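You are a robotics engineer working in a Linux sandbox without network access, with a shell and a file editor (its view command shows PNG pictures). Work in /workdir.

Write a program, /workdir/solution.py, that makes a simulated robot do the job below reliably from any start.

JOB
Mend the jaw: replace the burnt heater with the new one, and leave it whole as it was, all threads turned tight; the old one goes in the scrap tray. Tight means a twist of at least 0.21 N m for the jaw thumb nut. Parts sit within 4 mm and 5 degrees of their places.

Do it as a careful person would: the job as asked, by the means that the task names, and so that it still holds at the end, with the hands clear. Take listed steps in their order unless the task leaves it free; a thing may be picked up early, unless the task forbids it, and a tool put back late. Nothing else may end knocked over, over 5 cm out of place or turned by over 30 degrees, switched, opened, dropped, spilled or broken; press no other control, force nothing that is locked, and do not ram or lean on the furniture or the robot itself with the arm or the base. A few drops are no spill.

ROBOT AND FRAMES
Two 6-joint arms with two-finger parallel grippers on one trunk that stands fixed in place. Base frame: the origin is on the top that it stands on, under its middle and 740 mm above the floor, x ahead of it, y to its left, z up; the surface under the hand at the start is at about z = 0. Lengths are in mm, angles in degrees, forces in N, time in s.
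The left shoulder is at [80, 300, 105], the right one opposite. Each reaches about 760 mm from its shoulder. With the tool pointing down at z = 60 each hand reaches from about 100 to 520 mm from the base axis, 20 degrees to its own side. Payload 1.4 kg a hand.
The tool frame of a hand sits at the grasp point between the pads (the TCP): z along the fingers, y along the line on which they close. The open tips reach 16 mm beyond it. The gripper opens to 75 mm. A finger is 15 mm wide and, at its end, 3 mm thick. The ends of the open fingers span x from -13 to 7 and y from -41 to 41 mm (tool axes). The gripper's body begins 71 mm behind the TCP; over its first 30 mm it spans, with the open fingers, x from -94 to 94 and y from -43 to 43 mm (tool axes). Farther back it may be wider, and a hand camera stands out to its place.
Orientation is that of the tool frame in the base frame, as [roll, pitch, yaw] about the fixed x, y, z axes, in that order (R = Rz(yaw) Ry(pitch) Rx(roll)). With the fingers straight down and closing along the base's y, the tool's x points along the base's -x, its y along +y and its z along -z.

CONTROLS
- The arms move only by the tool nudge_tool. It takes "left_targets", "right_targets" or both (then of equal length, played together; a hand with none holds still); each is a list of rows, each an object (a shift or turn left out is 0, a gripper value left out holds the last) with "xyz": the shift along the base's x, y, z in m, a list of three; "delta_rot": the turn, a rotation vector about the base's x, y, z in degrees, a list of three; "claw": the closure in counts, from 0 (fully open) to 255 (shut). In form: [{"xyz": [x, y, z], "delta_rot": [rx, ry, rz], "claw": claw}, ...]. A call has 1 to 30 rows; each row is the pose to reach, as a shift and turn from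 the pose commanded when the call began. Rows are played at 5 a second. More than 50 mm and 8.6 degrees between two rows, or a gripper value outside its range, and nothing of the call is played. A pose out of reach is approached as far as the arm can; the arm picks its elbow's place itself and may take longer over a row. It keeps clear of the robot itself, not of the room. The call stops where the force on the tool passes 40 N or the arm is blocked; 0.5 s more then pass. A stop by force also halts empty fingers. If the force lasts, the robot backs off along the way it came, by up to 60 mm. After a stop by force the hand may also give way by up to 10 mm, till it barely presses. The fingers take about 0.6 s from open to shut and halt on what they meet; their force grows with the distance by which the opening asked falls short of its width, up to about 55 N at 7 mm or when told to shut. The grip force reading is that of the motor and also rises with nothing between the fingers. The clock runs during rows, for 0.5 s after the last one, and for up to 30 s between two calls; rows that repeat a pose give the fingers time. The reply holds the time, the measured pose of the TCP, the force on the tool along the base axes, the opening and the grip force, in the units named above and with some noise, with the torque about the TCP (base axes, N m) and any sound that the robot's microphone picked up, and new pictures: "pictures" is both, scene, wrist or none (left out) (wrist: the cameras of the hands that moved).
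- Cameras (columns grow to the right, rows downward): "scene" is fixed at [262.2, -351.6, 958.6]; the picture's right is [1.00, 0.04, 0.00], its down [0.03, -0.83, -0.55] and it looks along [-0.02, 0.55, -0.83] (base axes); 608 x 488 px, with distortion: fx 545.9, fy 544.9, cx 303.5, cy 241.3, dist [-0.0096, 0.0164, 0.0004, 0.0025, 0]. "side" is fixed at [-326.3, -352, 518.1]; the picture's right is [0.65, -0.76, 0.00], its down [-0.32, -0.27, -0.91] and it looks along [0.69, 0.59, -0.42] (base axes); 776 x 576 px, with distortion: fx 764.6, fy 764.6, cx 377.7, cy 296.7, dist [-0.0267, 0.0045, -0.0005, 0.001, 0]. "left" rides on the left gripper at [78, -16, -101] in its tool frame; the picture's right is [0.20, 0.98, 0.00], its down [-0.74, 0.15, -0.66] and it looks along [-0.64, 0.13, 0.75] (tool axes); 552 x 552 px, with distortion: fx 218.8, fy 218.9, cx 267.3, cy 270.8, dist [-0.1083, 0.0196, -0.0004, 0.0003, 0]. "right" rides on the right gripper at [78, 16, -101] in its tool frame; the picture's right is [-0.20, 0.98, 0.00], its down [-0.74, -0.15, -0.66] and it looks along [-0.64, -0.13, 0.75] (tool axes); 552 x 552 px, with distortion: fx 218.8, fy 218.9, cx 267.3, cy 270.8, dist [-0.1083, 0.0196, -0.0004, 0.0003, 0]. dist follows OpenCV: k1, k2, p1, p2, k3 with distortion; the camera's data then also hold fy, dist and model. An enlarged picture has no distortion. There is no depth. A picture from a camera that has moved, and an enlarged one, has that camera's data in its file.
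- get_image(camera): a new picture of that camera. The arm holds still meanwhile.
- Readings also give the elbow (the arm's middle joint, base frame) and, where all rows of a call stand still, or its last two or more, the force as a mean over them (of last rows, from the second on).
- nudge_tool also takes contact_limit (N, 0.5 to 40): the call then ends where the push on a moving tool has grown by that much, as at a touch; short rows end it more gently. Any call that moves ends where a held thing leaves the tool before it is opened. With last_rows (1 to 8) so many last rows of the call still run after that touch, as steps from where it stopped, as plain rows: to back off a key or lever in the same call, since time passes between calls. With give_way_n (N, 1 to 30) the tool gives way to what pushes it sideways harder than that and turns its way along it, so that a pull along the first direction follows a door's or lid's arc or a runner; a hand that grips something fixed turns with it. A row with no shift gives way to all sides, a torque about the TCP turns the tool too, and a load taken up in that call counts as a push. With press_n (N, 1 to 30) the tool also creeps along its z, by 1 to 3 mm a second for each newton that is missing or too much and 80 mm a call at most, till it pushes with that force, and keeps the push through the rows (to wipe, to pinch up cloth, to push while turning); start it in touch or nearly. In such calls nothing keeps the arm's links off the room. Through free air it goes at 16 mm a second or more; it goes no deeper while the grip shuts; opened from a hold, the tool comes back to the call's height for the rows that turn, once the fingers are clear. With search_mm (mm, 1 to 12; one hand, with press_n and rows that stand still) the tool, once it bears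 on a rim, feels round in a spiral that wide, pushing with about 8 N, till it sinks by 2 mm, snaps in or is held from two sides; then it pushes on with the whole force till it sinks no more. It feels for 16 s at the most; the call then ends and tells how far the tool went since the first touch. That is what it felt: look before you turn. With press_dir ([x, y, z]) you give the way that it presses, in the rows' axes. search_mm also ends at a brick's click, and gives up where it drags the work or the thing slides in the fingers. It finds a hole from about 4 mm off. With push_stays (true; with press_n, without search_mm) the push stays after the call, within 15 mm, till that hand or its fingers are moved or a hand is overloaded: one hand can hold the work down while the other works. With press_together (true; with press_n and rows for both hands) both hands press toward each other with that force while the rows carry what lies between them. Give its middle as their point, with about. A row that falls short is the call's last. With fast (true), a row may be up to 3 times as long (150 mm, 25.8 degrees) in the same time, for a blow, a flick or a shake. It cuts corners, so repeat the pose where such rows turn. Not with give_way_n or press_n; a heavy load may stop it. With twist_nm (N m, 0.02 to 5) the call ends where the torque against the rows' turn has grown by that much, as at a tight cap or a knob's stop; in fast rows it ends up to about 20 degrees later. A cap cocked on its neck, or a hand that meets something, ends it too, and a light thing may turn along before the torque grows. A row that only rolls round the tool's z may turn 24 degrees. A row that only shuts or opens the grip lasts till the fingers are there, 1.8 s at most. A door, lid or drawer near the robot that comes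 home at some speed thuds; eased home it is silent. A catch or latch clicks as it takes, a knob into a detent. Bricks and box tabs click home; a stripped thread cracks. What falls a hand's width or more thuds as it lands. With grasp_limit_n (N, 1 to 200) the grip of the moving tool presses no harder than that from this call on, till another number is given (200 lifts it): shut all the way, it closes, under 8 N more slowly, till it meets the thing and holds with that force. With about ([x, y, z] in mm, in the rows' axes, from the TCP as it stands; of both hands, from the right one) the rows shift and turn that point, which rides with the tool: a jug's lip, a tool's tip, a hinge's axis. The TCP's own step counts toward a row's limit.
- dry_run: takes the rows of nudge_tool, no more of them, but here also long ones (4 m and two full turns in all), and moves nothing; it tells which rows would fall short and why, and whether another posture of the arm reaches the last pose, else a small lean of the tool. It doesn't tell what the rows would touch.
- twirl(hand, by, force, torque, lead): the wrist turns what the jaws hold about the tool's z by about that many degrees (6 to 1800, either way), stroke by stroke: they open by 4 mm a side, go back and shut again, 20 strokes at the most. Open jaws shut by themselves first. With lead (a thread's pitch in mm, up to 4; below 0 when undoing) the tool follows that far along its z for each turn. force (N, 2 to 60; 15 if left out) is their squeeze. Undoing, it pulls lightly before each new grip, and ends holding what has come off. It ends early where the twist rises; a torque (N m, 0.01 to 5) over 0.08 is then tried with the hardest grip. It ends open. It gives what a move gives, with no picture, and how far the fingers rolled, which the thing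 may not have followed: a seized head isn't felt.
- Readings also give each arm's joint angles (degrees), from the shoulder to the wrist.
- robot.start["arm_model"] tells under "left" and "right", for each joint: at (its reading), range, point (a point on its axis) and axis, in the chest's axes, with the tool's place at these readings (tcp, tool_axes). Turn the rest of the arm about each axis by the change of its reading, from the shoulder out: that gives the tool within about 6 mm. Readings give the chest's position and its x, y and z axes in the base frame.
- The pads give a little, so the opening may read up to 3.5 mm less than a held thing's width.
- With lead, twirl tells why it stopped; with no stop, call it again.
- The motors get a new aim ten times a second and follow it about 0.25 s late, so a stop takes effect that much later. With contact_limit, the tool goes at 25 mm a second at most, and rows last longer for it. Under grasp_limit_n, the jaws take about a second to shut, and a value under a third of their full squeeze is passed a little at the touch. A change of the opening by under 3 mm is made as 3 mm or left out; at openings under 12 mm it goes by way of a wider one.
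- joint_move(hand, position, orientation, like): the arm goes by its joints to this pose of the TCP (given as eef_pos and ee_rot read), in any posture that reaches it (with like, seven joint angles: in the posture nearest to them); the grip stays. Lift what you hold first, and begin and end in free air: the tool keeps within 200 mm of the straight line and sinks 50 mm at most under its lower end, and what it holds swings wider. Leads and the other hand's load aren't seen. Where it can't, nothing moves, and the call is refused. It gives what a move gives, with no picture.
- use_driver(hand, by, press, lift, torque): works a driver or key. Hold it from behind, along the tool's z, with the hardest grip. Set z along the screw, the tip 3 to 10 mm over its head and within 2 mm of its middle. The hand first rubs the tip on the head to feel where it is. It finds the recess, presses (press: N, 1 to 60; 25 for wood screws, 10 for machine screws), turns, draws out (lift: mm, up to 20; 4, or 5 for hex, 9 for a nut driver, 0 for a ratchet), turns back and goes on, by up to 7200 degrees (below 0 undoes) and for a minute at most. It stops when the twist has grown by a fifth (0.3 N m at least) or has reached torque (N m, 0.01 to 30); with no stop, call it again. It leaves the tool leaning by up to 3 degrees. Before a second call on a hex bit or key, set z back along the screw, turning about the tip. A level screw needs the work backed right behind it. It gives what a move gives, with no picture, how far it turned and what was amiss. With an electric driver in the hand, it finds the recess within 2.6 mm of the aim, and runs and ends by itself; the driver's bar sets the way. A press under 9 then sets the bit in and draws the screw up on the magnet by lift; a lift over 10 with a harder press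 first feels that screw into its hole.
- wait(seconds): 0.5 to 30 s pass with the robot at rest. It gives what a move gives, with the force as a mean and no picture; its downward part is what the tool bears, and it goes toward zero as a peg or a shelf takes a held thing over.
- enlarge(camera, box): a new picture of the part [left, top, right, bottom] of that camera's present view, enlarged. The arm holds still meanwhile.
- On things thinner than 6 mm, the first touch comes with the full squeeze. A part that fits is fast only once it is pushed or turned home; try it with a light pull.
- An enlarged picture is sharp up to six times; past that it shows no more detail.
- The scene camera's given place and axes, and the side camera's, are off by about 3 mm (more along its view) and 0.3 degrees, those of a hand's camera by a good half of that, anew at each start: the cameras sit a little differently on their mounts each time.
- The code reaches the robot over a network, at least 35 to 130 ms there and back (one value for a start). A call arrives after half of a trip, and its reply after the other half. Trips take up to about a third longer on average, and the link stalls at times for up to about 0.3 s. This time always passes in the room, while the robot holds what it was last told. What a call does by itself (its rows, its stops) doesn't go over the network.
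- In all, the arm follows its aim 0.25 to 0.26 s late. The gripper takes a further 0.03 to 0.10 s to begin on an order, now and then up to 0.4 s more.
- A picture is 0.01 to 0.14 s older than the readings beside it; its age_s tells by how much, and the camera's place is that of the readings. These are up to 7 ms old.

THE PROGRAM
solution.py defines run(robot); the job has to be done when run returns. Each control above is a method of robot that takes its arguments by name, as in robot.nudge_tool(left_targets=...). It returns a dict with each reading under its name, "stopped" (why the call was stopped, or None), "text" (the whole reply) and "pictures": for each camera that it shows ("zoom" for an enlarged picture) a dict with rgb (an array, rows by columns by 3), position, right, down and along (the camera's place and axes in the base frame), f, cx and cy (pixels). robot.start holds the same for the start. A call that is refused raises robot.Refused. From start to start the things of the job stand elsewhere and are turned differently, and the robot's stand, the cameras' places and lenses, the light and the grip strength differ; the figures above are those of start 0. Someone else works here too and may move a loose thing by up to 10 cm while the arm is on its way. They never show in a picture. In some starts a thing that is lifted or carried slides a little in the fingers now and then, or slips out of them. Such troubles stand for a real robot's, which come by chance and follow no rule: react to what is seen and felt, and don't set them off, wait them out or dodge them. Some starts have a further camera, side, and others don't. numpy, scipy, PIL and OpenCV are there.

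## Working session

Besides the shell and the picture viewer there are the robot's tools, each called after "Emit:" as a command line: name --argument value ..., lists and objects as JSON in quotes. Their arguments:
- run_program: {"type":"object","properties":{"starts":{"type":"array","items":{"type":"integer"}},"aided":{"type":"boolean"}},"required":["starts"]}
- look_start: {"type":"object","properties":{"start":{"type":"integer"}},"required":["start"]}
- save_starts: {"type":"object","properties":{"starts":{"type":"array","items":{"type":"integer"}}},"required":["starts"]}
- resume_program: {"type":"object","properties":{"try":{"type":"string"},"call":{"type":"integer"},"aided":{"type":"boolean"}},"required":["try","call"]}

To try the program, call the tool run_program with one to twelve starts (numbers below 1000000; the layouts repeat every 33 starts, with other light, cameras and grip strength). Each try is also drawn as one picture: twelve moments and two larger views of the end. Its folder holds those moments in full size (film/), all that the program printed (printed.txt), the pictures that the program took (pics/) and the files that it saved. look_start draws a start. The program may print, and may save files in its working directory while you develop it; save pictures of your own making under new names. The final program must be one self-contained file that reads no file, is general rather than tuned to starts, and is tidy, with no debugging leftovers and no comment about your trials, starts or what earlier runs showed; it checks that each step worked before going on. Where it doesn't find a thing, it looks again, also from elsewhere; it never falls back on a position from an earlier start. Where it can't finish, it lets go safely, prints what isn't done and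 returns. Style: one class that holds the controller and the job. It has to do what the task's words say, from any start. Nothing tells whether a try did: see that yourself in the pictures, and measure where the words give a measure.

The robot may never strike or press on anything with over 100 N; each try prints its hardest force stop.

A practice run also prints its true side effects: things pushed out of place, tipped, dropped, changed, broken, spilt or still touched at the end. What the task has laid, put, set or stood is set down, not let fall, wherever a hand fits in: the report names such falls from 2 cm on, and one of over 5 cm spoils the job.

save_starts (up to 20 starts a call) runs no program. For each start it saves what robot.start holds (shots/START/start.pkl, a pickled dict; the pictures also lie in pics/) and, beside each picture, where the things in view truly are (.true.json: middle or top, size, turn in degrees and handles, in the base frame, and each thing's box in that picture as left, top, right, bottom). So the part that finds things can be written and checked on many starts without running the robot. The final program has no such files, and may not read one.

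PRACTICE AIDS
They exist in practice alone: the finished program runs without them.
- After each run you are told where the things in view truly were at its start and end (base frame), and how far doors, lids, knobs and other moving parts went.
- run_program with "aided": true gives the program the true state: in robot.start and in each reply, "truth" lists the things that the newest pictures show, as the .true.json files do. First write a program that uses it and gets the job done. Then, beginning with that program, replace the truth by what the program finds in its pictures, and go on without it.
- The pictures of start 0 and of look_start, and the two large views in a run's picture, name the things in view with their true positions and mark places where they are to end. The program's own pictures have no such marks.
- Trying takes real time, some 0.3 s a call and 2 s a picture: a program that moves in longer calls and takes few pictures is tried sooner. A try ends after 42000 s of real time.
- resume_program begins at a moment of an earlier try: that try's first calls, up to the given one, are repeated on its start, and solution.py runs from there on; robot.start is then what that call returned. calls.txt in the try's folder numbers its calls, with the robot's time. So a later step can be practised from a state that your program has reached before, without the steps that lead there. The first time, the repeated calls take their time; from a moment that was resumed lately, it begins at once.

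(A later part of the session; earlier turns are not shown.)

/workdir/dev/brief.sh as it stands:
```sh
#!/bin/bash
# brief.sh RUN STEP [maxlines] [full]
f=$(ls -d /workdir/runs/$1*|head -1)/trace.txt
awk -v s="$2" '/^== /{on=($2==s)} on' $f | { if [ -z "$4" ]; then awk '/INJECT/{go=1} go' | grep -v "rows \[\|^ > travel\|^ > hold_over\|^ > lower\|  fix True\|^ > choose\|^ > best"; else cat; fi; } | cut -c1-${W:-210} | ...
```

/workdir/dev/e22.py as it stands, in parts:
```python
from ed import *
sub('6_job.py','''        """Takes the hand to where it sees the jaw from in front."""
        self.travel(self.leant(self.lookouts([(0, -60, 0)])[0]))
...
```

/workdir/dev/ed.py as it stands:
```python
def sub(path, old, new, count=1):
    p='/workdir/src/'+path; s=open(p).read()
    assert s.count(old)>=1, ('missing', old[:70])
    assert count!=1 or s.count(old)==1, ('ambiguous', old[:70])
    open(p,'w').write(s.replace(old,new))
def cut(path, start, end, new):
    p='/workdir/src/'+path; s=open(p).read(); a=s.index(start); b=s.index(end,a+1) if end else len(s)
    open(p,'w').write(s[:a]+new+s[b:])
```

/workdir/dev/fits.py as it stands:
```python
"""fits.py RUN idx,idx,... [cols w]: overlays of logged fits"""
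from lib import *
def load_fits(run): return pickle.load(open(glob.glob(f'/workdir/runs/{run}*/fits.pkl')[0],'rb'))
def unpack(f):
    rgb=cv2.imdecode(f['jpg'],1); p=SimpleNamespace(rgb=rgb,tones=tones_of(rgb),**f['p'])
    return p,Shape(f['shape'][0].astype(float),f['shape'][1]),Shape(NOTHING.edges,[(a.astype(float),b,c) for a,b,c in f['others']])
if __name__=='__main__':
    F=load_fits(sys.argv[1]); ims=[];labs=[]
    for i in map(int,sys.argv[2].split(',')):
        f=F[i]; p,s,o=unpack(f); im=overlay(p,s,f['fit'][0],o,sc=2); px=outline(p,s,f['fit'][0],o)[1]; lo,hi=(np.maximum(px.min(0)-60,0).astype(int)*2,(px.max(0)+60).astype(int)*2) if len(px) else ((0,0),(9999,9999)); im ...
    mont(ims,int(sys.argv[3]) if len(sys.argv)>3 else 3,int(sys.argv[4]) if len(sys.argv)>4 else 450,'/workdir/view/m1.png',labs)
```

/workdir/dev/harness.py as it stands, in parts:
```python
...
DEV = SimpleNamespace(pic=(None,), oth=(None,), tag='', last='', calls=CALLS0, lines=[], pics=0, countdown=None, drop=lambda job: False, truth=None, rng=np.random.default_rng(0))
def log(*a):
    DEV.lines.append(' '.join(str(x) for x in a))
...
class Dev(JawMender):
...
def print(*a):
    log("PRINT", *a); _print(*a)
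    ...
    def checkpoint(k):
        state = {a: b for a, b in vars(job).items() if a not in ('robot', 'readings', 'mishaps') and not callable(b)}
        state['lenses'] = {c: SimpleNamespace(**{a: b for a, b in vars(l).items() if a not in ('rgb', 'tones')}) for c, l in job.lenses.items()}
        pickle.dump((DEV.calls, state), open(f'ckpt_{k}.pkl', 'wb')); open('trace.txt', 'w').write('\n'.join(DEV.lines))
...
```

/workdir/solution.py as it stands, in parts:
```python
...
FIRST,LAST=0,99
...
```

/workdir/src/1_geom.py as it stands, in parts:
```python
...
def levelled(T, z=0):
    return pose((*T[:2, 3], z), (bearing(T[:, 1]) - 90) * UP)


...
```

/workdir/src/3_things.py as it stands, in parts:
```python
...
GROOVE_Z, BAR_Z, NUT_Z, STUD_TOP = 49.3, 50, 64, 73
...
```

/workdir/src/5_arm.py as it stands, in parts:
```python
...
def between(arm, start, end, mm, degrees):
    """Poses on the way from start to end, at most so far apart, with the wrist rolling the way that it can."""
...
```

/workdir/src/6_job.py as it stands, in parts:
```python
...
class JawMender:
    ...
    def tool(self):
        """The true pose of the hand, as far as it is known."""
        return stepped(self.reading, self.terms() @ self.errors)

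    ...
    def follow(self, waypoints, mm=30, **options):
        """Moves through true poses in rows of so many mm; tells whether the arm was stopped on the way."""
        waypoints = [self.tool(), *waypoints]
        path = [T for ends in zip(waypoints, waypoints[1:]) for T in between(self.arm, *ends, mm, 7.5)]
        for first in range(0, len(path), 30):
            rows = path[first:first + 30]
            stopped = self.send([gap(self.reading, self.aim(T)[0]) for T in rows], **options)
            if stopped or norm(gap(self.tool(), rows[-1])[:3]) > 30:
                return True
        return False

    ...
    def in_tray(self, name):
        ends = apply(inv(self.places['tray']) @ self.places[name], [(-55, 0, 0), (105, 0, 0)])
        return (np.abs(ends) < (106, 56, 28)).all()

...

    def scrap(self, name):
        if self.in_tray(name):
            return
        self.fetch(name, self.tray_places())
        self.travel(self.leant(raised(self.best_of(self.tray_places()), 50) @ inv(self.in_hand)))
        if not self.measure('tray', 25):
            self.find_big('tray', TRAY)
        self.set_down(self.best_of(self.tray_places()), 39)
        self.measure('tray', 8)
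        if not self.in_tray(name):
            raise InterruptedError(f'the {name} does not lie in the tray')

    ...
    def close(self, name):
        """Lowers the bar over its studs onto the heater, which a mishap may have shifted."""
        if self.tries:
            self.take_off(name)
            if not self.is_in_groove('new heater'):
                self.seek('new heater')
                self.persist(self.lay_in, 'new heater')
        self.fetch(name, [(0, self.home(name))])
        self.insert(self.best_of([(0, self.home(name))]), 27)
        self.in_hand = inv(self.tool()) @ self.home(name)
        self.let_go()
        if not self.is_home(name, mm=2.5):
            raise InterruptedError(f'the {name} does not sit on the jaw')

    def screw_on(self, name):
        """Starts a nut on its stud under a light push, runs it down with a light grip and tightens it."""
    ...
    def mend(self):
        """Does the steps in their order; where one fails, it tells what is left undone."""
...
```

```bash
cd /workdir/dev && cat > e23.py <<'EOF'
from ed import *
sub('6_job.py','''        for first in range(0, len(path), 30):
            rows = path[first:first + 30]
''','''        for first in range(0, len(path), 27):
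            rows = between(self.arm, self.tool(), path[first], 30, 7.6) + path[first + 1:first + 27]
''')
sub('6_job.py','''            raise InterruptedError(f'the {name} does not sit on the jaw')
''','''            raise InterruptedError(f'the {name} does not sit on the jaw')
        self.places[name] = levelled(self.places[name], BAR_Z)
''')
sub('6_job.py','''    def scrap(self, name):
        if self.in_tray(name):
''','''    def scrap(self, name):
        """Lays the heater in the tray. One that has slipped in may lean on the rim, so it is laid anew if it can be."""
        if self.tries > 3 and self.in_tray(name):
''')
EOF
python3 e23.py && cat > s_tray.py <<'EOF'
def script(job, checkpoint):
    rng = np.random.default_rng(zlib.crc32(str(job.robot.start['left_force']).encode()) + 1)
    k = [0]; fresh = [True]
    class Late:
        def integers(s, lo, hi): return max(0, hi - int(rng.integers(0, 9)))
    DEV.rng = Late()
    def drop(job):
        if job.held != 'burnt heater': return False
        now, fresh[0] = fresh[0], False
        return now
    DEV.drop = drop
    def wrap(name):
        inner = getattr(job, name)
        def call(*a):
            n = k[0]; k[0] += 1
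            if FIRST <= n <= LAST:
                log('==', n, name, *[getattr(x, '__name__', x) for x in a])
                inner(*a)
                checkpoint(n + 1)
        setattr(job, name, call)
    for name in ('survey', 'persist', 'withdraw'): wrap(name)
    job.mend()
    print('all done')
EOF
cd .. && ./mk tray - 0 4
```

```text
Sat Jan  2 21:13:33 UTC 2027
```

Emit:
run_program --starts '[70,1,2,3,4,5,6,7]' --aided true

```text
start 70: the program ran to its end; ended at 1273 s after 885 calls; force stops 0; side effects: jaw scrap is still touched; picture: runs/041_start70/film.png
truly, at the start (base frame, mm): new heater middle [485.0, -288.0, 26.0], turned 45.0 degrees; clamp bar middle [322.0, -103.0, 65.0], turned -45.0 degrees; jaw thumb nut middle [276.0, -85.0, 79.0], turned -45.0 degrees; jaw thumb nut middle [368.0, -120.0, 79.0], turned -45.0 degrees; burnt heater middle [340.0, -121.0, 50.0], turned 56.0 degrees; scrap tray top [124.0, 81.0, 4.0], turned -43.0 degrees; leaflet middle [532.0, -7.0, 133.0], turned -41.0 degrees; scrap tray middle [124.0, 81.0, 18.0], turned -43.0 degrees
truly, at the end (base frame, mm): new heater middle [485.0, -288.0, 26.0], turned 45.0 degrees; clamp bar middle [351.0, -327.0, 15.0], turned -135.0 degrees; jaw thumb nut middle [196.0, -104.0, 15.0], turned 96.0 degrees; jaw thumb nut middle [306.0, -247.0, 15.0], turned 68.0 degrees; burnt heater middle [91.0, 81.0, 12.0], turned -150.0 degrees; scrap tray top [76.0, 82.0, 4.0], turned -61.0 degrees; scrap tray middle [76.0, 82.0, 18.0], turned -61.0 degrees; leaflet middle [532.0, -7.0, 133.0], turned -41.0 degrees
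leaflet foot 99.99999999999997
the burnt heater slipped from the fingers
the burnt heater did not go down
the burnt heater did not go down
the arm was stopped on its way
the burnt heater cannot be put down in this grasp
the burnt heater did not go down
the arm was stopped on its way
the burnt heater did not go down
the burnt heater cannot be put down in this grasp
the burnt heater does not lie in the tray
The jaw is not mended: too many mishaps with the burnt heater.
Not done: scrap (burnt heater)
Not done: lay in (new heater)
Not done: close (bar)
Not done: screw on (first nut)
Not done: screw on (second nut)
all done
calls 885 pics 305 clock 1273.2 real 1979

start 1: the program ran to its end; ended at 455 s after 361 calls; force stops 0; side effects: none; picture: runs/041_start1/film.png
truly, at the start (base frame, mm): new heater middle [520.0, -323.0, 26.0], turned 45.0 degrees; clamp bar middle [357.0, -138.0, 65.0], turned -45.0 degrees; jaw thumb nut middle [311.0, -120.0, 79.0], turned -45.0 degrees; jaw thumb nut middle [403.0, -156.0, 79.0], turned -45.0 degrees; burnt heater middle [375.0, -156.0, 50.0], turned 56.0 degrees; scrap tray top [159.0, 46.0, 4.0], turned -43.0 degrees; leaflet middle [494.0, 4.0, 133.0], turned -46.0 degrees; scrap tray middle [159.0, 46.0, 18.0], turned -43.0 degrees
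truly, at the end (base frame, mm): new heater middle [520.0, -323.0, 26.0], turned 45.0 degrees; clamp bar middle [264.0, -275.0, 15.0], turned -135.0 degrees; jaw thumb nut middle [230.0, -138.0, 15.0], turned 85.0 degrees; jaw thumb nut middle [381.0, -286.0, 15.0], turned 60.0 degrees; burnt heater middle [162.0, 44.0, 12.0], turned 36.0 degrees; scrap tray top [159.0, 46.0, 4.0], turned -43.0 degrees; scrap tray middle [159.0, 46.0, 18.0], turned -43.0 degrees; leaflet middle [494.0, 4.0, 133.0], turned -46.0 degrees
leaflet foot 79.99999999999994
the burnt heater slipped from the fingers
The jaw is mended.
all done
calls 361 pics 99 clock 454.6 real 668

start 2: the program ran to its end; ended at 453 s after 349 calls; force stops 0; side effects: none; picture: runs/041_start2/film.png
truly, at the start (base frame, mm): new heater middle [520.0, -323.0, 26.0], turned 45.0 degrees; clamp bar middle [357.0, -138.0, 65.0], turned -45.0 degrees; jaw thumb nut middle [311.0, -120.0, 79.0], turned -45.0 degrees; jaw thumb nut middle [403.0, -156.0, 79.0], turned -45.0 degrees; burnt heater middle [375.0, -156.0, 50.0], turned 56.0 degrees; scrap tray top [159.0, 46.0, 4.0], turned -43.0 degrees; leaflet middle [534.0, -19.0, 133.0], turned -54.0 degrees; scrap tray middle [159.0, 46.0, 18.0], turned -43.0 degrees
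truly, at the end (base frame, mm): new heater middle [520.0, -323.0, 26.0], turned 45.0 degrees; clamp bar middle [260.0, -277.0, 15.0], turned -135.0 degrees; jaw thumb nut middle [229.0, -138.0, 15.0], turned 91.0 degrees; jaw thumb nut middle [378.0, -286.0, 15.0], turned 62.0 degrees; burnt heater middle [179.0, 27.0, 24.0], turned 42.0 degrees; scrap tray top [159.0, 46.0, 4.0], turned -43.0 degrees; scrap tray middle [159.0, 46.0, 18.0], turned -43.0 degrees; leaflet middle [534.0, -19.0, 133.0], turned -54.0 degrees
leaflet foot 103.99999999999994
the burnt heater slipped from the fingers
The jaw is mended.
all done
calls 349 pics 95 clock 452.8 real 670

start 3: the program ran to its end; ended at 788 s after 710 calls; force stops 0; side effects: none; picture: runs/041_start3/film.png
truly, at the start (base frame, mm): new heater middle [520.0, -323.0, 26.0], turned 45.0 degrees; clamp bar middle [357.0, -138.0, 65.0], turned -45.0 degrees; jaw thumb nut middle [311.0, -120.0, 79.0], turned -45.0 degrees; jaw thumb nut middle [403.0, -156.0, 79.0], turned -45.0 degrees; burnt heater middle [375.0, -156.0, 50.0], turned 56.0 degrees; scrap tray top [159.0, 46.0, 4.0], turned -43.0 degrees; leaflet middle [564.0, -47.0, 133.0], turned -44.0 degrees; scrap tray middle [159.0, 46.0, 18.0], turned -43.0 degrees
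truly, at the end (base frame, mm): new heater middle [520.0, -323.0, 26.0], turned 45.0 degrees; clamp bar middle [258.0, -238.0, 15.0], turned -135.0 degrees; jaw thumb nut middle [230.0, -137.0, 15.0], turned 87.0 degrees; jaw thumb nut middle [378.0, -288.0, 15.0], turned 60.0 degrees; burnt heater middle [178.0, 29.0, 24.0], turned 32.0 degrees; scrap tray top [158.0, 47.0, 4.0], turned -43.0 degrees; scrap tray middle [158.0, 47.0, 18.0], turned -43.0 degrees; leaflet middle [564.0, -47.0, 133.0], turned -44.0 degrees
leaflet foot 107.99999999999997
the burnt heater slipped from the fingers
the burnt heater is not where it was
the burnt heater is not where it was
the burnt heater is not where it was
the burnt heater is not where it was
the fingers missed the burnt heater
the fingers missed the burnt heater
The jaw is mended.
all done
calls 710 pics 318 clock 780.3 real 1255

start 4: the program ran to its end; ended at 698 s after 512 calls; force stops 0; side effects: jaw scrap was pushed out of place; picture: runs/041_start4/film.png
truly, at the start (base frame, mm): new heater middle [485.0, -288.0, 26.0], turned 45.0 degrees; clamp bar middle [322.0, -103.0, 65.0], turned -45.0 degrees; jaw thumb nut middle [276.0, -85.0, 79.0], turned -45.0 degrees; jaw thumb nut middle [368.0, -120.0, 79.0], turned -45.0 degrees; burnt heater middle [340.0, -121.0, 50.0], turned 56.0 degrees; scrap tray top [124.0, 81.0, 4.0], turned -43.0 degrees; leaflet middle [532.0, -7.0, 133.0], turned -41.0 degrees; scrap tray middle [124.0, 81.0, 18.0], turned -43.0 degrees
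truly, at the end (base frame, mm): new heater middle [485.0, -288.0, 26.0], turned 45.0 degrees; clamp bar middle [334.0, -345.0, 15.0], turned -135.0 degrees; jaw thumb nut middle [134.0, -63.0, 15.0], turned 18.0 degrees; jaw thumb nut middle [304.0, -248.0, 15.0], turned 70.0 degrees; burnt heater middle [132.0, 65.0, 29.0], turned 103.0 degrees; scrap tray top [160.0, 41.0, 4.0], turned -43.0 degrees; scrap tray middle [160.0, 41.0, 18.0], turned -43.0 degrees; leaflet middle [532.0, -7.0, 133.0], turned -41.0 degrees
leaflet foot 103.99999999999994
the burnt heater slipped from the fingers
the burnt heater is not where it was
the burnt heater did not go down
the burnt heater did not go down
the burnt heater is not where it was
The jaw is mended.
all done
calls 512 pics 146 clock 697.5 real 999

start 5: the program ran to its end; ended at 492 s after 362 calls; force stops 0; side effects: none; picture: runs/041_start5/film.png
truly, at the start (base frame, mm): new heater middle [556.0, -429.0, 26.0], turned 45.0 degrees; clamp bar middle [392.0, -244.0, 65.0], turned -45.0 degrees; jaw thumb nut middle [346.0, -226.0, 79.0], turned -45.0 degrees; jaw thumb nut middle [438.0, -262.0, 79.0], turned -45.0 degrees; burnt heater middle [411.0, -262.0, 50.0], turned 56.0 degrees; scrap tray top [194.0, -60.0, 4.0], turned -43.0 degrees; leaflet middle [446.0, -15.0, 133.0], turned -39.0 degrees; scrap tray middle [194.0, -60.0, 18.0], turned -43.0 degrees
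truly, at the end (base frame, mm): new heater middle [556.0, -429.0, 26.0], turned 45.0 degrees; clamp bar middle [276.0, -358.0, 15.0], turned 45.0 degrees; jaw thumb nut middle [266.0, -244.0, 15.0], turned 84.0 degrees; jaw thumb nut middle [415.0, -389.0, 15.0], turned 60.0 degrees; burnt heater middle [200.0, -57.0, 12.0], turned -137.0 degrees; scrap tray top [194.0, -60.0, 4.0], turned -43.0 degrees; scrap tray middle [194.0, -60.0, 18.0], turned -43.0 degrees; leaflet middle [446.0, -15.0, 133.0], turned -39.0 degrees
leaflet foot 108.0
the burnt heater slipped from the fingers
The jaw is mended.
all done
calls 362 pics 101 clock 492.1 real 709

start 6: the program ran to its end; ended at 532 s after 427 calls; force stops 0; side effects: none; picture: runs/041_start6/film.png
truly, at the start (base frame, mm): new heater middle [101.0, -25.0, 26.0], turned -45.0 degrees; clamp bar middle [286.0, 138.0, 65.0], turned -135.0 degrees; jaw thumb nut middle [304.0, 184.0, 79.0], turned -135.0 degrees; jaw thumb nut middle [269.0, 92.0, 79.0], turned -135.0 degrees; burnt heater middle [268.0, 120.0, 50.0], turned -34.0 degrees; scrap tray top [470.0, 336.0, 4.0], turned -133.0 degrees; scrap tray middle [470.0, 336.0, 18.0], turned -133.0 degrees; leaflet middle [461.0, -65.0, 133.0], turned -135.0 degrees
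truly, at the end (base frame, mm): new heater middle [101.0, -25.0, 26.0], turned -45.0 degrees; clamp bar middle [296.0, 381.0, 15.0], turned 135.0 degrees; jaw thumb nut middle [286.0, 264.0, 15.0], turned 19.0 degrees; jaw thumb nut middle [159.0, 140.0, 15.0], turned 16.0 degrees; burnt heater middle [475.0, 338.0, 12.0], turned 140.0 degrees; scrap tray top [470.0, 336.0, 4.0], turned -133.0 degrees; scrap tray middle [470.0, 336.0, 18.0], turned -133.0 degrees; leaflet middle [461.0, -65.0, 133.0], turned -135.0 degrees
leaflet foot 167.99999999999994
the burnt heater slipped from the fingers
The jaw is mended.
all done
calls 427 pics 144 clock 531.5 real 807

start 7: the program ran to its end; ended at 525 s after 406 calls; force stops 0; side effects: none; picture: runs/041_start7/film.png
truly, at the start (base frame, mm): new heater middle [520.0, -323.0, 26.0], turned 45.0 degrees; clamp bar middle [357.0, -138.0, 65.0], turned -45.0 degrees; jaw thumb nut middle [311.0, -120.0, 79.0], turned -45.0 degrees; jaw thumb nut middle [403.0, -156.0, 79.0], turned -45.0 degrees; burnt heater middle [375.0, -156.0, 50.0], turned 56.0 degrees; scrap tray top [159.0, 46.0, 4.0], turned -43.0 degrees; leaflet middle [497.0, 16.0, 133.0], turned -34.0 degrees; scrap tray middle [159.0, 46.0, 18.0], turned -43.0 degrees
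truly, at the end (base frame, mm): new heater middle [520.0, -323.0, 26.0], turned 45.0 degrees; clamp bar middle [262.0, -276.0, 15.0], turned -135.0 degrees; jaw thumb nut middle [231.0, -138.0, 15.0], turned 90.0 degrees; jaw thumb nut middle [380.0, -287.0, 15.0], turned 60.0 degrees; burnt heater middle [153.0, 44.0, 12.0], turned 45.0 degrees; scrap tray top [160.0, 47.0, 4.0], turned -43.0 degrees; scrap tray middle [160.0, 47.0, 18.0], turned -43.0 degrees; leaflet middle [497.0, 16.0, 133.0], turned -34.0 degrees
leaflet foot 95.99999999999997
the burnt heater slipped from the fingers
The jaw is mended.
all done
calls 406 pics 130 clock 524.7 real 783
```

```bash
cd /workdir && W=230 dev/brief.sh 041_start2 4 70
```

```text
INJECT burnt heater 46 of 54
    way z [78 83 94 94 94 92 89 79 89 95 99 99 99 99 79 79 78 72 72 72 72 72 72 72 74 74 74]
PRINT the burnt heater slipped from the fingers
 > recover burnt heater
 > seek burnt heater
 > find burnt heater 320
    way z [159 159 159 159 159 159 159 159]
   picture right 320
    TRUTH ew heater [251. -17.  26.] y90 t90; clamp bar [  34. -168.   15.] y-90 t0; thumb nut [-86. -92.  15.] y136 t0; thumb nut [124. -91.  15.] y107 t0; nt heater [-229.  -18.   29.] y85 t76; crap tray [-266.  -11.   18.] y2 t
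    scan 0.87 J[-230.  -11.   10.] yaw 9 slant 0 fit# 81 0.9s
     cand True fit 81 sup 0.63 len 205 like 0.93 shows 0.86 J[-265.  -13.   12.] yaw -177 slant 7
     rank 0.55
 < found J[-265.  -13.   12.] yaw -177 slant 7
 > fetch burnt heater
 > pick burnt heater
 < grasp [ -16.   -0.    9. -180.    0.    0.] lean 0.0 2.1s
    way z [158 158 158 158 158 158 158 158 158 158 158  66]
  measure burnt heater True [fit 82 sup 0.52 len 254 d [-4.67 -4.82 -0.16  0.22  0.25 -3.2 ]] like 0.87 shows 0.84 J [-236.64  -18.06   15.46   10.13   -0.78 -179.71] 
  measure burnt heater True [fit 83 sup 0.50 len 261 d [ 0.12  0.19 -0.53  0.76  0.76 -0.15]] like 0.87 shows 0.82 J [-236.68  -17.84   14.93   -8.44    0.79  179.66] 
 < short -3.89
 < goal J[-272.   -9.   14.] yaw -178 slant 0
    way z [43 43 40 73 73 73]
  measure tray True [fit 84 sup 0.92 len 227 d [-4.41  2.59  0.35  0.05  0.04 -0.26]] like 1.00 shows 0.61 J [-273.47  -10.52    0.35    0.01    0.07    1.99] 
 < goal J[-277.  -11.   15.] yaw -178 slant 0
 > set_down 39
    way z [74 74 62 62]
  measure burnt heater False [fit 85 sup 0.25 len 228 d [-0.9  -0.05 -0.02  0.02  0.02  0.08]] like 0.87 shows 0.78 J [-248.32   -9.74   54.57   -0.19    0.23 -177.55] in hand [15.71 -0.    8.77]
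  measure burnt heater False [fit 86 sup 0.26 len 219 d [-0.92 -0.03 -0.02  0.02  0.03  0.08]] like 0.87 shows 0.78 J [-248.38   -9.68   54.59   -0.19    0.23 -177.55] in hand [15.71 -0.    8.77]
 < short -4.42
 > let_go
  measure burnt heater True [fit 87 sup 0.46 len 277 d [-0.61 -1.79  0.   -0.   -0.   -1.11]] like 0.87 shows 0.92 J [-248.37  -11.84   10.39   -0.04    0.01 -178.77] 
  measure tray True [fit 88 sup 0.90 len 226 d [-0.04 -0.27 -0.17  0.01  0.04  0.24]] like 0.89 shows 0.49 J [-273.31  -10.73    0.18   -0.01    0.11    2.23] 
PRINT The jaw is mended.
PRINT all done
```

```bash
cd /workdir && W=200 dev/brief.sh 041_start4 4 400 | grep -v "scan\|cand False\|way z" | head -120
```

```text
INJECT burnt heater 48 of 55
PRINT the burnt heater slipped from the fingers
 > recover burnt heater
 > seek burnt heater
 > find burnt heater 320
  fix False  change [0. 0. 0. 0. 0. 0.]
   picture right 335
    TRUTH ew heater [248. -18.  26.] y90 t90; clamp bar [ 181. -165.   15.] y-90 t0; thumb nut [-87. -93.  15.] y140 t0; thumb nut [  92. -118.   15.] y115 t0; nt heater [-235.  -16.   29.] y71 t77; c
     cand True fit 92 sup 0.53 len 210 like 0.87 shows 0.87 J[-231.    4.   12.] yaw 6 slant 2
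     rank 0.45
 < found J[-231.    4.   12.] yaw 6 slant 2
 > fetch burnt heater
 > pick burnt heater
 < grasp [   0.56   -0.      8.86 -179.32    0.     15.69] lean 10.000000000000012 1.3s
  measure burnt heater False [fit 93 sup 0.13 len 217 d [-12.39  -1.34  -0.    -0.    -0.     3.99]] like 0.40 shows 0.83 J [-259.23    1.     12.7    -0.08    2.42    6.23] 
PRINT the burnt heater is not where it was
 > recover burnt heater
 > seek burnt heater
 > find burnt heater 320
  fix False  change [0. 0. 0. 0. 0. 0.]
   picture right 351
    TRUTH ew heater [248. -18.  26.] y90 t90; clamp bar [ 181. -165.   15.] y-90 t0; thumb nut [-87. -93.  15.] y140 t0; thumb nut [  92. -118.   15.] y115 t0; nt heater [-235.  -16.   29.] y71 t77; c
     cand True fit 94 sup 0.54 len 215 like 0.87 shows 0.86 J[-232.    4.   12.] yaw 7 slant 3
     rank 0.36
     cand True fit 94 sup 0.49 len 199 like 0.87 shows 0.61 J[-232.    7.    7.] yaw 7 slant 0
     rank 0.25
   picture scene 364
    TRUTH ew heater [248. -18.  26.] y90 t90; clamp bar [ 181. -165.   15.] y-90 t0; thumb nut [-87. -93.  15.] y140 t0; thumb nut [  92. -118.   15.] y115 t0; nt heater [-235.  -16.   29.] y71 t77; c
     cand True fit 103 sup 0.72 len 186 like 0.93 shows 0.82 J[-271.  -14.   20.] yaw -178 slant 18
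     rank 0.55
 < found J[-271.  -14.   20.] yaw -178 slant 18
 > fetch burnt heater
 > pick burnt heater
 < grasp [ -2.56   0.     8.86   0.   170.     0.  ] lean 10.000000000000012 0.2s
  measure burnt heater True [fit 104 sup 0.52 len 220 d [-0.02  3.8   1.51 -2.17 -2.41 -3.51]] like 1.00 shows 0.78 J [-246.96  -10.06   29.5   -31.7    -5.93  176.07] 
  measure burnt heater True [fit 105 sup 0.49 len 237 d [-0.23 -0.78  1.27 -1.99 -1.96 -0.7 ]] like 1.00 shows 0.75 J [-246.58  -10.78   30.78  -35.89   -5.73  174.66] 
 < short -4.18
 > park burnt heater
 < goal J[ -52. -140.    7.] yaw 0 slant 0
 > set_down 20
  measure burnt heater False [fit 106 sup 0.23 len 201 d [-1.67  1.32  0.03  0.03  0.03  0.02]] like 1.00 shows 0.74 J [ -79.55 -141.99   26.28   -0.13    0.05   -0.02] in hand [-0.72  0.    9.39]
  measure burnt heater False [fit 107 sup 0.26 len 187 d [-1.6   1.34  0.01  0.02  0.02 -0.05]] like 1.00 shows 0.74 J [ -79.48 -142.07   26.18   -0.13    0.05   -0.02] in hand [-0.72  0.    9.39]
 < short -2.31
 > let_go
  measure burnt heater True [fit 108 sup 0.55 len 279 d [-2.79 -3.63  0.04  0.05  0.05  0.87]] like 0.87 shows 1.00 J [ -79.14 -143.95    4.72    0.05    0.24    0.6 ] 
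 > pick burnt heater
 < grasp [  29.   -0.    9. -180.    0.    0.] lean 0.0 1.5s
  measure burnt heater True [fit 109 sup 0.45 len 266 d [-1.82  2.58 -0.   -0.   -0.   -0.57]] like 0.87 shows 1.00 J [ -82.25 -143.42    4.72    0.05    0.24    0.03] 
  measure burnt heater True [fit 110 sup 0.45 len 302 d [ 0.06 -0.31 -0.01 -0.01 -0.01 -0.27]] like 0.87 shows 1.00 J [ -81.99 -143.59    4.71    0.05    0.22   -0.25] 
 < short 1.99
 < goal J[-265.  -11.   14.] yaw 2 slant 0
  measure tray True [fit 111 sup 0.68 len 254 d [-1.49  5.44  4.13  0.14  0.05  0.23]] like 1.00 shows 0.74 J [-273.01   -8.27    4.13    0.07    0.13    2.07] 
 < goal J[-270.   -8.   19.] yaw 2 slant 0
 > set_down 39
  measure burnt heater True [fit 112 sup 0.35 len 248 d [-1.19  0.59 -0.   -0.   -0.    0.06]] like 0.87 shows 0.83 J [-298.2   -10.11   58.3    -0.06   -0.04    2.16] in hand [-30.55   0.3    8.35]
 < short 16.38
PRINT the burnt heater did not go down
 > recover burnt heater
  measure burnt heater False [fit 113 sup 0.16 len 233 d [ 1.45 -1.37  0.01  0.02  0.02 -0.11]] like 0.87 shows 0.84 J [-299.2    -8.59   84.1    -0.07    0.16    1.96] in hand [-30.55   0.3    8.35]
 > park burnt heater
 < goal J[ -52. -140.    7.] yaw 0 slant 0
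 > set_down 20
  measure burnt heater False [fit 114 sup 0.18 len 251 d [ 1.58 -1.86  0.03  0.04  0.03 -0.2 ]] like 0.87 shows 0.84 J [ -79.84 -138.88   27.55    0.39   -0.08   -0.31] in hand [-30.55   0.3    8.35]
  measure burnt heater False [fit 115 sup 0.17 len 234 d [ 1.57 -1.95  0.02  0.02  0.02 -0.18]] like 0.87 shows 0.84 J [ -79.77 -138.99   27.54    0.29   -0.08   -0.32] in hand [-30.55   0.3    8.35]
 < short -0.5
 > let_go
  measure burnt heater True [fit 116 sup 0.43 len 288 d [-0.73  1.45 -0.01 -0.01 -0.01 -0.31]] like 0.87 shows 1.00 J [ -80.95 -139.26    6.34    0.28   -0.3    -0.63] 
 > fetch burnt heater
 > pick burnt heater
 < grasp [   0.56   -0.      8.86 -179.32    0.     15.69] lean 10.000000000000012 1.5s
  measure burnt heater True [fit 117 sup 0.46 len 253 d [ 0.65 -0.52 -0.   -0.   -0.   -0.2 ]] like 0.87 shows 1.00 J [ -80.12 -139.17    6.34    0.28   -0.3    -0.83] 
  measure burnt heater True [fit 118 sup 0.44 len 266 d [-0.24 -0.16  0.01  0.01  0.01 -0.22]] like 0.87 shows 1.00 J [ -80.17 -139.45    6.35    0.28   -0.28   -1.05] 
 < short 1.71
 < goal J[-270.   -8.   19.] yaw 2 slant 0
  measure tray True [fit 119 sup 0.62 len 211 d [ 0.16 -4.23  1.61  0.27  0.28  0.07]] like 0.96 shows 0.58 J [-269.9   -11.15    5.74    0.07    0.52    2.14] 
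 < goal J[-267.  -11.   20.] yaw 2 slant 1
 > set_down 39
  measure burnt heater True [fit 120 sup 0.37 len 230 d [-0.06 -0.3   0.08  0.11  0.12 -0.16]] like 0.87 shows 0.90 J [-293.51  -12.43   58.78   -0.2     0.48    1.69] in hand [1.25 0.42 7.9 ]
 < short 26.34
PRINT the burnt heater did not go down
 > recover burnt heater
  measure burnt heater False [fit 121 sup 0.21 len 220 d [ 0.74 -1.13  0.01  0.04  0.04 -0.27]] like 0.87 shows 0.87 J [-294.61  -11.07   95.05   -0.01    0.8     1.88] in hand [1.25 0.42 7.9 ]
 > park burnt heater
 < goal J[ -82. -165.    7.] yaw 0 slant 0
 > set_down 20
  measure burnt heater False [fit 122 sup 0.23 len 230 d [ 0.86 -1.18  0.04  0.05  0.05 -0.3 ]] like 0.87 shows 0.87 J [-109.77 -165.     27.45    0.11   -0.13    0.26] in hand [1.25 0.42 7.9 ]
  measure burnt heater False [fit 123 sup 0.23 len 219 d [ 0.96 -1.32  0.04  0.05  0.05 -0.3 ]] like 0.87 shows 0.86 J [-109.7  -165.07   27.45    0.11   -0.13    0.26] in hand [1.25 0.42 7.9 ]
 < short 1.71
 > let_go
  measure burnt heater True [fit 124 sup 0.40 len 256 d [ 0.51  0.46  0.04  0.06  0.06 -0.38]] like 0.87 shows 1.00 J [-109.88 -165.33    8.75    0.09   -0.15   -0.23] 
 > fetch burnt heater
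 > pick burnt heater
 < grasp [  17.08   -0.      8.46 -177.27    0.     31.26] lean 20.00000000000001 1.4s
  measure burnt heater False [fit 125 sup 0.31 len 284 d [ 1.14 -3.71  0.05  0.08  0.08  0.35]] like 0.87 shows 1.00 J [-109.88 -165.33    8.75    0.09   -0.15   -0.23] 
PRINT the burnt heater is not where it was
 > recover burnt heater
 > seek burnt heater
 > find burnt heater 520
   picture right 483
    TRUTH ew heater [248. -18.  26.] y90 t90; clamp bar [ 181. -165.   15.] y-90 t0; thumb nut [-159. -108.   15.] y63 t180; thumb nut [  92. -118.   15.] y115 t0; nt heater [-113. -168.    8.] y99 t8
     cand True fit 127 sup 0.75 len 228 like 0.93 shows 1.00 J[-118. -165.    7.] yaw -180 slant 0
     rank 0.74
 < found J[-118. -165.    7.] yaw -180 slant 0
 > fetch burnt heater
 > pick burnt heater
 < grasp [ -31.   -0.    9. -180.    0.    0.] lean 0.0 1.4s
  measure burnt heater True [fit 128 sup 0.68 len 259 d [-2.82 -2.46 -0.    0.    0.    0.39]] like 0.87 shows 0.89 J [ -90.2  -169.09    7.     -0.36   -0.03 -179.33] 
  measure burnt heater True [fit 129 sup 0.68 len 272 d [ 0.18  0.11 -0.02  0.02  0.02 -0.33]] like 0.93 shows 0.84 J [ -90.16 -168.89    6.98   -0.41   -0.02 -179.66] 
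 < short -1.04
 < goal J[-273.  -11.   20.] yaw -178 slant 1
  measure tray True [fit 130 sup 0.80 len 232 d [  9.14 -14.4    0.53   0.01   0.03  -0.12]] like 1.00 shows 0.61 J [-253.25  -14.87    6.27    0.06    0.54    2.02] 
 < goal J[-256.  -15.   21.] yaw -178 slant 1
 > set_down 39
  measure burnt heater True [fit 131 sup 0.78 len 217 d [-0.23  0.53 -0.02  0.03  0.03  0.06]] like 1.00 shows 0.75 J [-228.87  -14.06   58.52   -0.27   -0.34 -178.33] in hand [32.61  0.22  8.71]
 < short 0.75
 > let_go
  measure burnt heater True [fit 132 sup 0.52 len 268 d [-1.51  0.09 -0.03  0.03  0.04  0.7 ]] like 0.93 shows 0.83 J [-233.8   -15.59   22.07   -3.1    -0.3  -177.03] 
  measure tray True [fit 133 sup 0.86 len 237 d [ 1.15 -0.49 -1.1  -0.05 -0.08 -0.21]] like 1.00 shows 0.54 J [-252.1   -14.41    5.17    0.08    0.45    1.81] 
PRINT The jaw is mended.
PRINT all done
```

```bash
cd /workdir/dev && python3 fits2.py 041_start2:81,82,83,85,86,87 3 520 && cat fits2.py
```

```text
"""fits2.py run:i,j run:k ... [cols w]"""
from fits import *
ims=[];labs=[]; nums=[int(a) for a in sys.argv[1:] if a.isdigit()]
for a in sys.argv[1:]:
    if ':' not in a: continue
    run,idx=a.split(':'); F=load_fits(run)
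    for i in map(int,idx.split(',')):
        f=F[i]; p,s,o=unpack(f); im=cv2.resize(p.rgb[:,:,::-1],None,fx=2,fy=2,interpolation=cv2.INTER_CUBIC); im=overlay(p,s,f['fit'][0],o,sc=2,im=im); px=outline(p,s,f['fit'][0],o)[1]
        lo,hi=(np.maximum(px.min(0)-50,0).astype(int)*2,(px.max(0)+50).astype(int)*2) if len(px) else ((0,0),(9999,9999))
        ims.append(im[lo[1]:hi[1],lo[0]:hi[0]]); labs.append(f"{run[-2:]}:{i} {f['tag']} {f['fit'][1]:.2f}")
mont(ims,nums[0] if nums else 3,nums[1] if len(nums)>1 else 450,'/workdir/view/m1.png',labs)
```

View /workdir/view/m1.png

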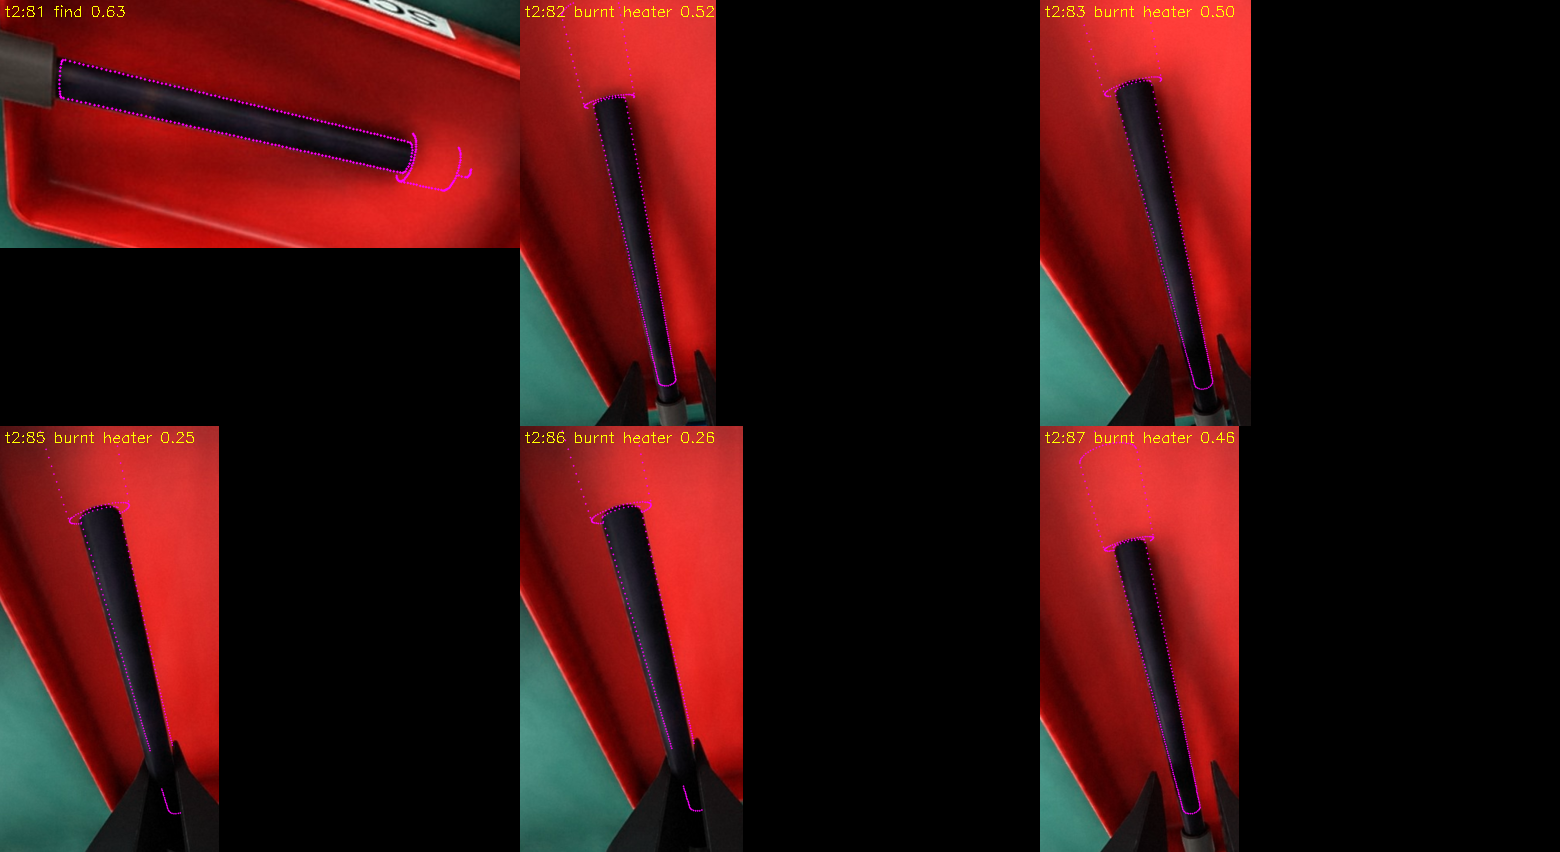

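```bash
cd /workdir/dev && python3 fits2.py 041_start4:111,112,119,120,130,131,132,133 4 420; grep -n "TRUTH" ../runs/041_start4/trace.txt | sed 's/.*nt heater/nt heater/' | cut -c1-120
```

```text
nt heater [27. -3. 50.] y101 t90; crap tray [-268.  -13.   18.] y2 t0;
nt heater [27. -3. 50.] y101 t90; crap tray [-268.  -13.   18.] y2 t0;
nt heater [27. -3. 50.] y101 t90; crap tray [-268.  -13.   18.] y2 t0;
nt heater [27. -3. 50.] y101 t90; crap tray [-268.  -13.   18.] y2 t0;
nt heater [27. -3. 50.] y101 t90; crap tray [-268.  -13.   18.] y2 t0;
nt heater [27. -3. 50.] y101 t90; crap tray [-268.  -13.   18.] y2 t0;
nt heater [-235.  -16.   29.] y71 t77; crap tray [-268.  -13.   18.] y2 t0;
nt heater [-235.  -16.   29.] y71 t77; crap tray [-268.  -13.   18.] y2 t0;
nt heater [-235.  -16.   29.] y71 t77; crap tray [-268.  -13.   18.] y2 t0;
nt heater [-113. -168.    8.] y99 t89; crap tray [-215.  -16.   18.] y2 t0;
```

View /workdir/view/m1.png

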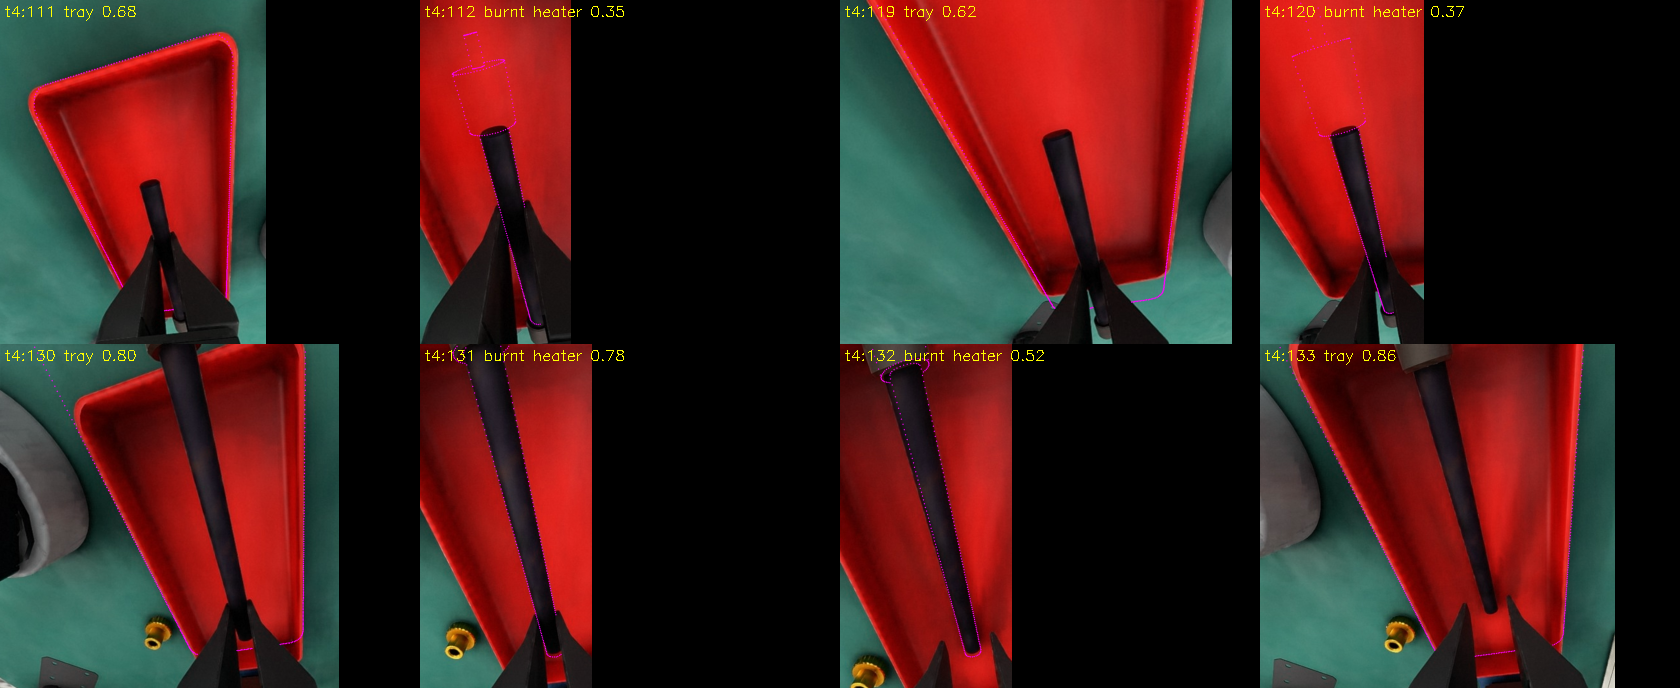

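```bash
cd /workdir/runs && for r in $(ls | cut -c1-3 | sort -u); do if [ "$r" -ge 15 ]; then n=$(ls -d ${r}_* | wc -l); inj=$(cat ${r}_*/trace.txt 2>/dev/null | grep -c INJECT); echo "run $r starts $n injected $inj : $(cat ${r}_*/printed.txt | grep -v 'twist\|mended\|leaflet\|calls\|all done' | sed 's/first \|second //' | sort | uniq -c | sort -rn | head -8 | awk '{$1=$1};1' | tr '\n' ';' | cut -c1-420)"; fi; done
```

```text
run 024 starts 3 injected 20 : 19 the nut lies where the hand cannot take it;18 the fingers missed the bar;12 the nut is not where it was;9 the nut slipped from the fingers;9 the new heater did not go down;7 the bar slipped from the fingers;5 the bar did not go down;3 the new heater slipped from the fingers;
run 025 starts 6 injected 52 : 56 the bar slipped from the fingers;28 the bar lies where the hand cannot take it;3 ^^^^^;3 RuntimeError: too many mishaps with the bar;3 File "solution.py", line 1493, in script;3 File "solution.py", line 1488, in step;3 File "solution.py", line 1339, in persist;3 ~~~~~~~~~~~^^^^^^^^^;
run 026 starts 12 injected 0 : 19 the new heater did not go down;4 row 1 steps farther than a row can; nothing moved;2 the burnt heater did not go down;2 the arm was stopped on its way;2 Not done: screw on (nut);1 the nut slipped from the fingers;1 the nut is not where it was put;1 the nut is not where it was;
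run 027 starts 12 injected 0 : 9 the nut lies where the hand cannot take it;7 the nut cannot be taken squarely;4 the nut slipped from the fingers;3 Not done: screw on (nut);2 the nut is not where it was put;2 the bar slipped from the fingers;2 the arm was stopped on its way;1 the nut is not where it was;
run 028 starts 8 injected 58 : 50 the arm was stopped on its way;29 the nut slipped from the fingers;15 the bar slipped from the fingers;9 the burnt heater lies where the hand cannot take it;8 the nut lies where the hand cannot take it;7 the new heater slipped from the fingers;7 the burnt heater slipped from the fingers;6 the nut is not where it was put;
run 029 starts 1 injected 0 : 2 left hand would fall short: row 1 (row 1: joint 4 at its end (1 is at the shoulder); short by 2.0 mm and 7.0 degrees; another posture of the arm reaches the last pose);1 left hand would fall short: row 1, 2 (row 1: joint 4 at its end (1 is at the shoulder); short by 3.0 mm and 7.0 degrees; another posture of the arm reaches the last pose);1 left hand would fall short: row 1, 2 (row 1: joint 4 at its end (1 is at th
run 030 starts 1 injected 0 : 2 every row is in reach;1 left hand would fall short: row 2 (row 2: joint 6 at its end (1 is at the shoulder); short by 131.0 mm and 97.0 degrees; no clear posture reaches the last pose from here; it does with the tool turned by [6.0, 14.0, 0.0] degrees about the base axes);
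run 031 starts 8 injected 47 : 31 the nut slipped from the fingers;14 the bar slipped from the fingers;9 the nut is not where it was put;9 the burnt heater lies where the hand cannot take it;9 the bar did not go down;7 the burnt heater slipped from the fingers;6 the new heater is not where it was;5 the nut lies where the hand cannot take it;
run 032 starts 12 injected 0 : 7 the nut slipped from the fingers;6 the fingers met something above the nut;4 the nut is not where it was;3 the nut is not where it was put;2 Not done: screw on (nut);1 the bar slipped from the fingers;
run 033 starts 8 injected 40 : 45 the nut slipped from the fingers;30 the nut lies where the hand cannot take it;14 the nut is not where it was put;6 the nut is not where it was;5 RuntimeError: too many mishaps with the nut;5 File "solution.py", line 1636, in step;5 File "solution.py", line 1460, in persist;5 ~~~~~~~~~~~^^^^^^^^^;
run 034 starts 1 injected 0 : 1 the nut is not where it was;1 slipped;
run 035 starts 1 injected 0 : 2 the nut lies where the hand cannot take it;1 the nut slipped from the fingers;1 slipped;
run 036 starts 12 injected 0 : 2 the nut is not on its stud;2 the bar slipped from the fingers;1 the bar is not where it was;1 the bar does not sit on the jaw;
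run 037 starts 12 injected 0 : 3 the nut is not where it was put;2 the nut slipped from the fingers;2 the nut is not where it was;2 the new heater does not lie in its groove;2 the bar is not where it was;1 the burnt heater is not where it was put;
run 038 starts 12 injected 0 : 1 the nut slipped from the fingers;1 the nut is not where it was put;1 the nut is not where it was;
run 040 starts 6 injected 48 : 23 the nut slipped from the fingers;16 the new heater lies where the hand cannot take it;13 the bar slipped from the fingers;10 the nut is not where it was;9 the nut lies where the hand cannot take it;8 the fingers missed the new heater;7 row 1 steps farther than a row can; nothing moved;6 the nut is not where it was put;
run 041 starts 8 injected 8 : 8 the burnt heater slipped from the fingers;6 the burnt heater is not where it was;6 the burnt heater did not go down;2 the fingers missed the burnt heater;2 the burnt heater cannot be put down in this grasp;2 the arm was stopped on its way;2 Not done: screw on (nut);1 the burnt heater does not lie in the tray;
```

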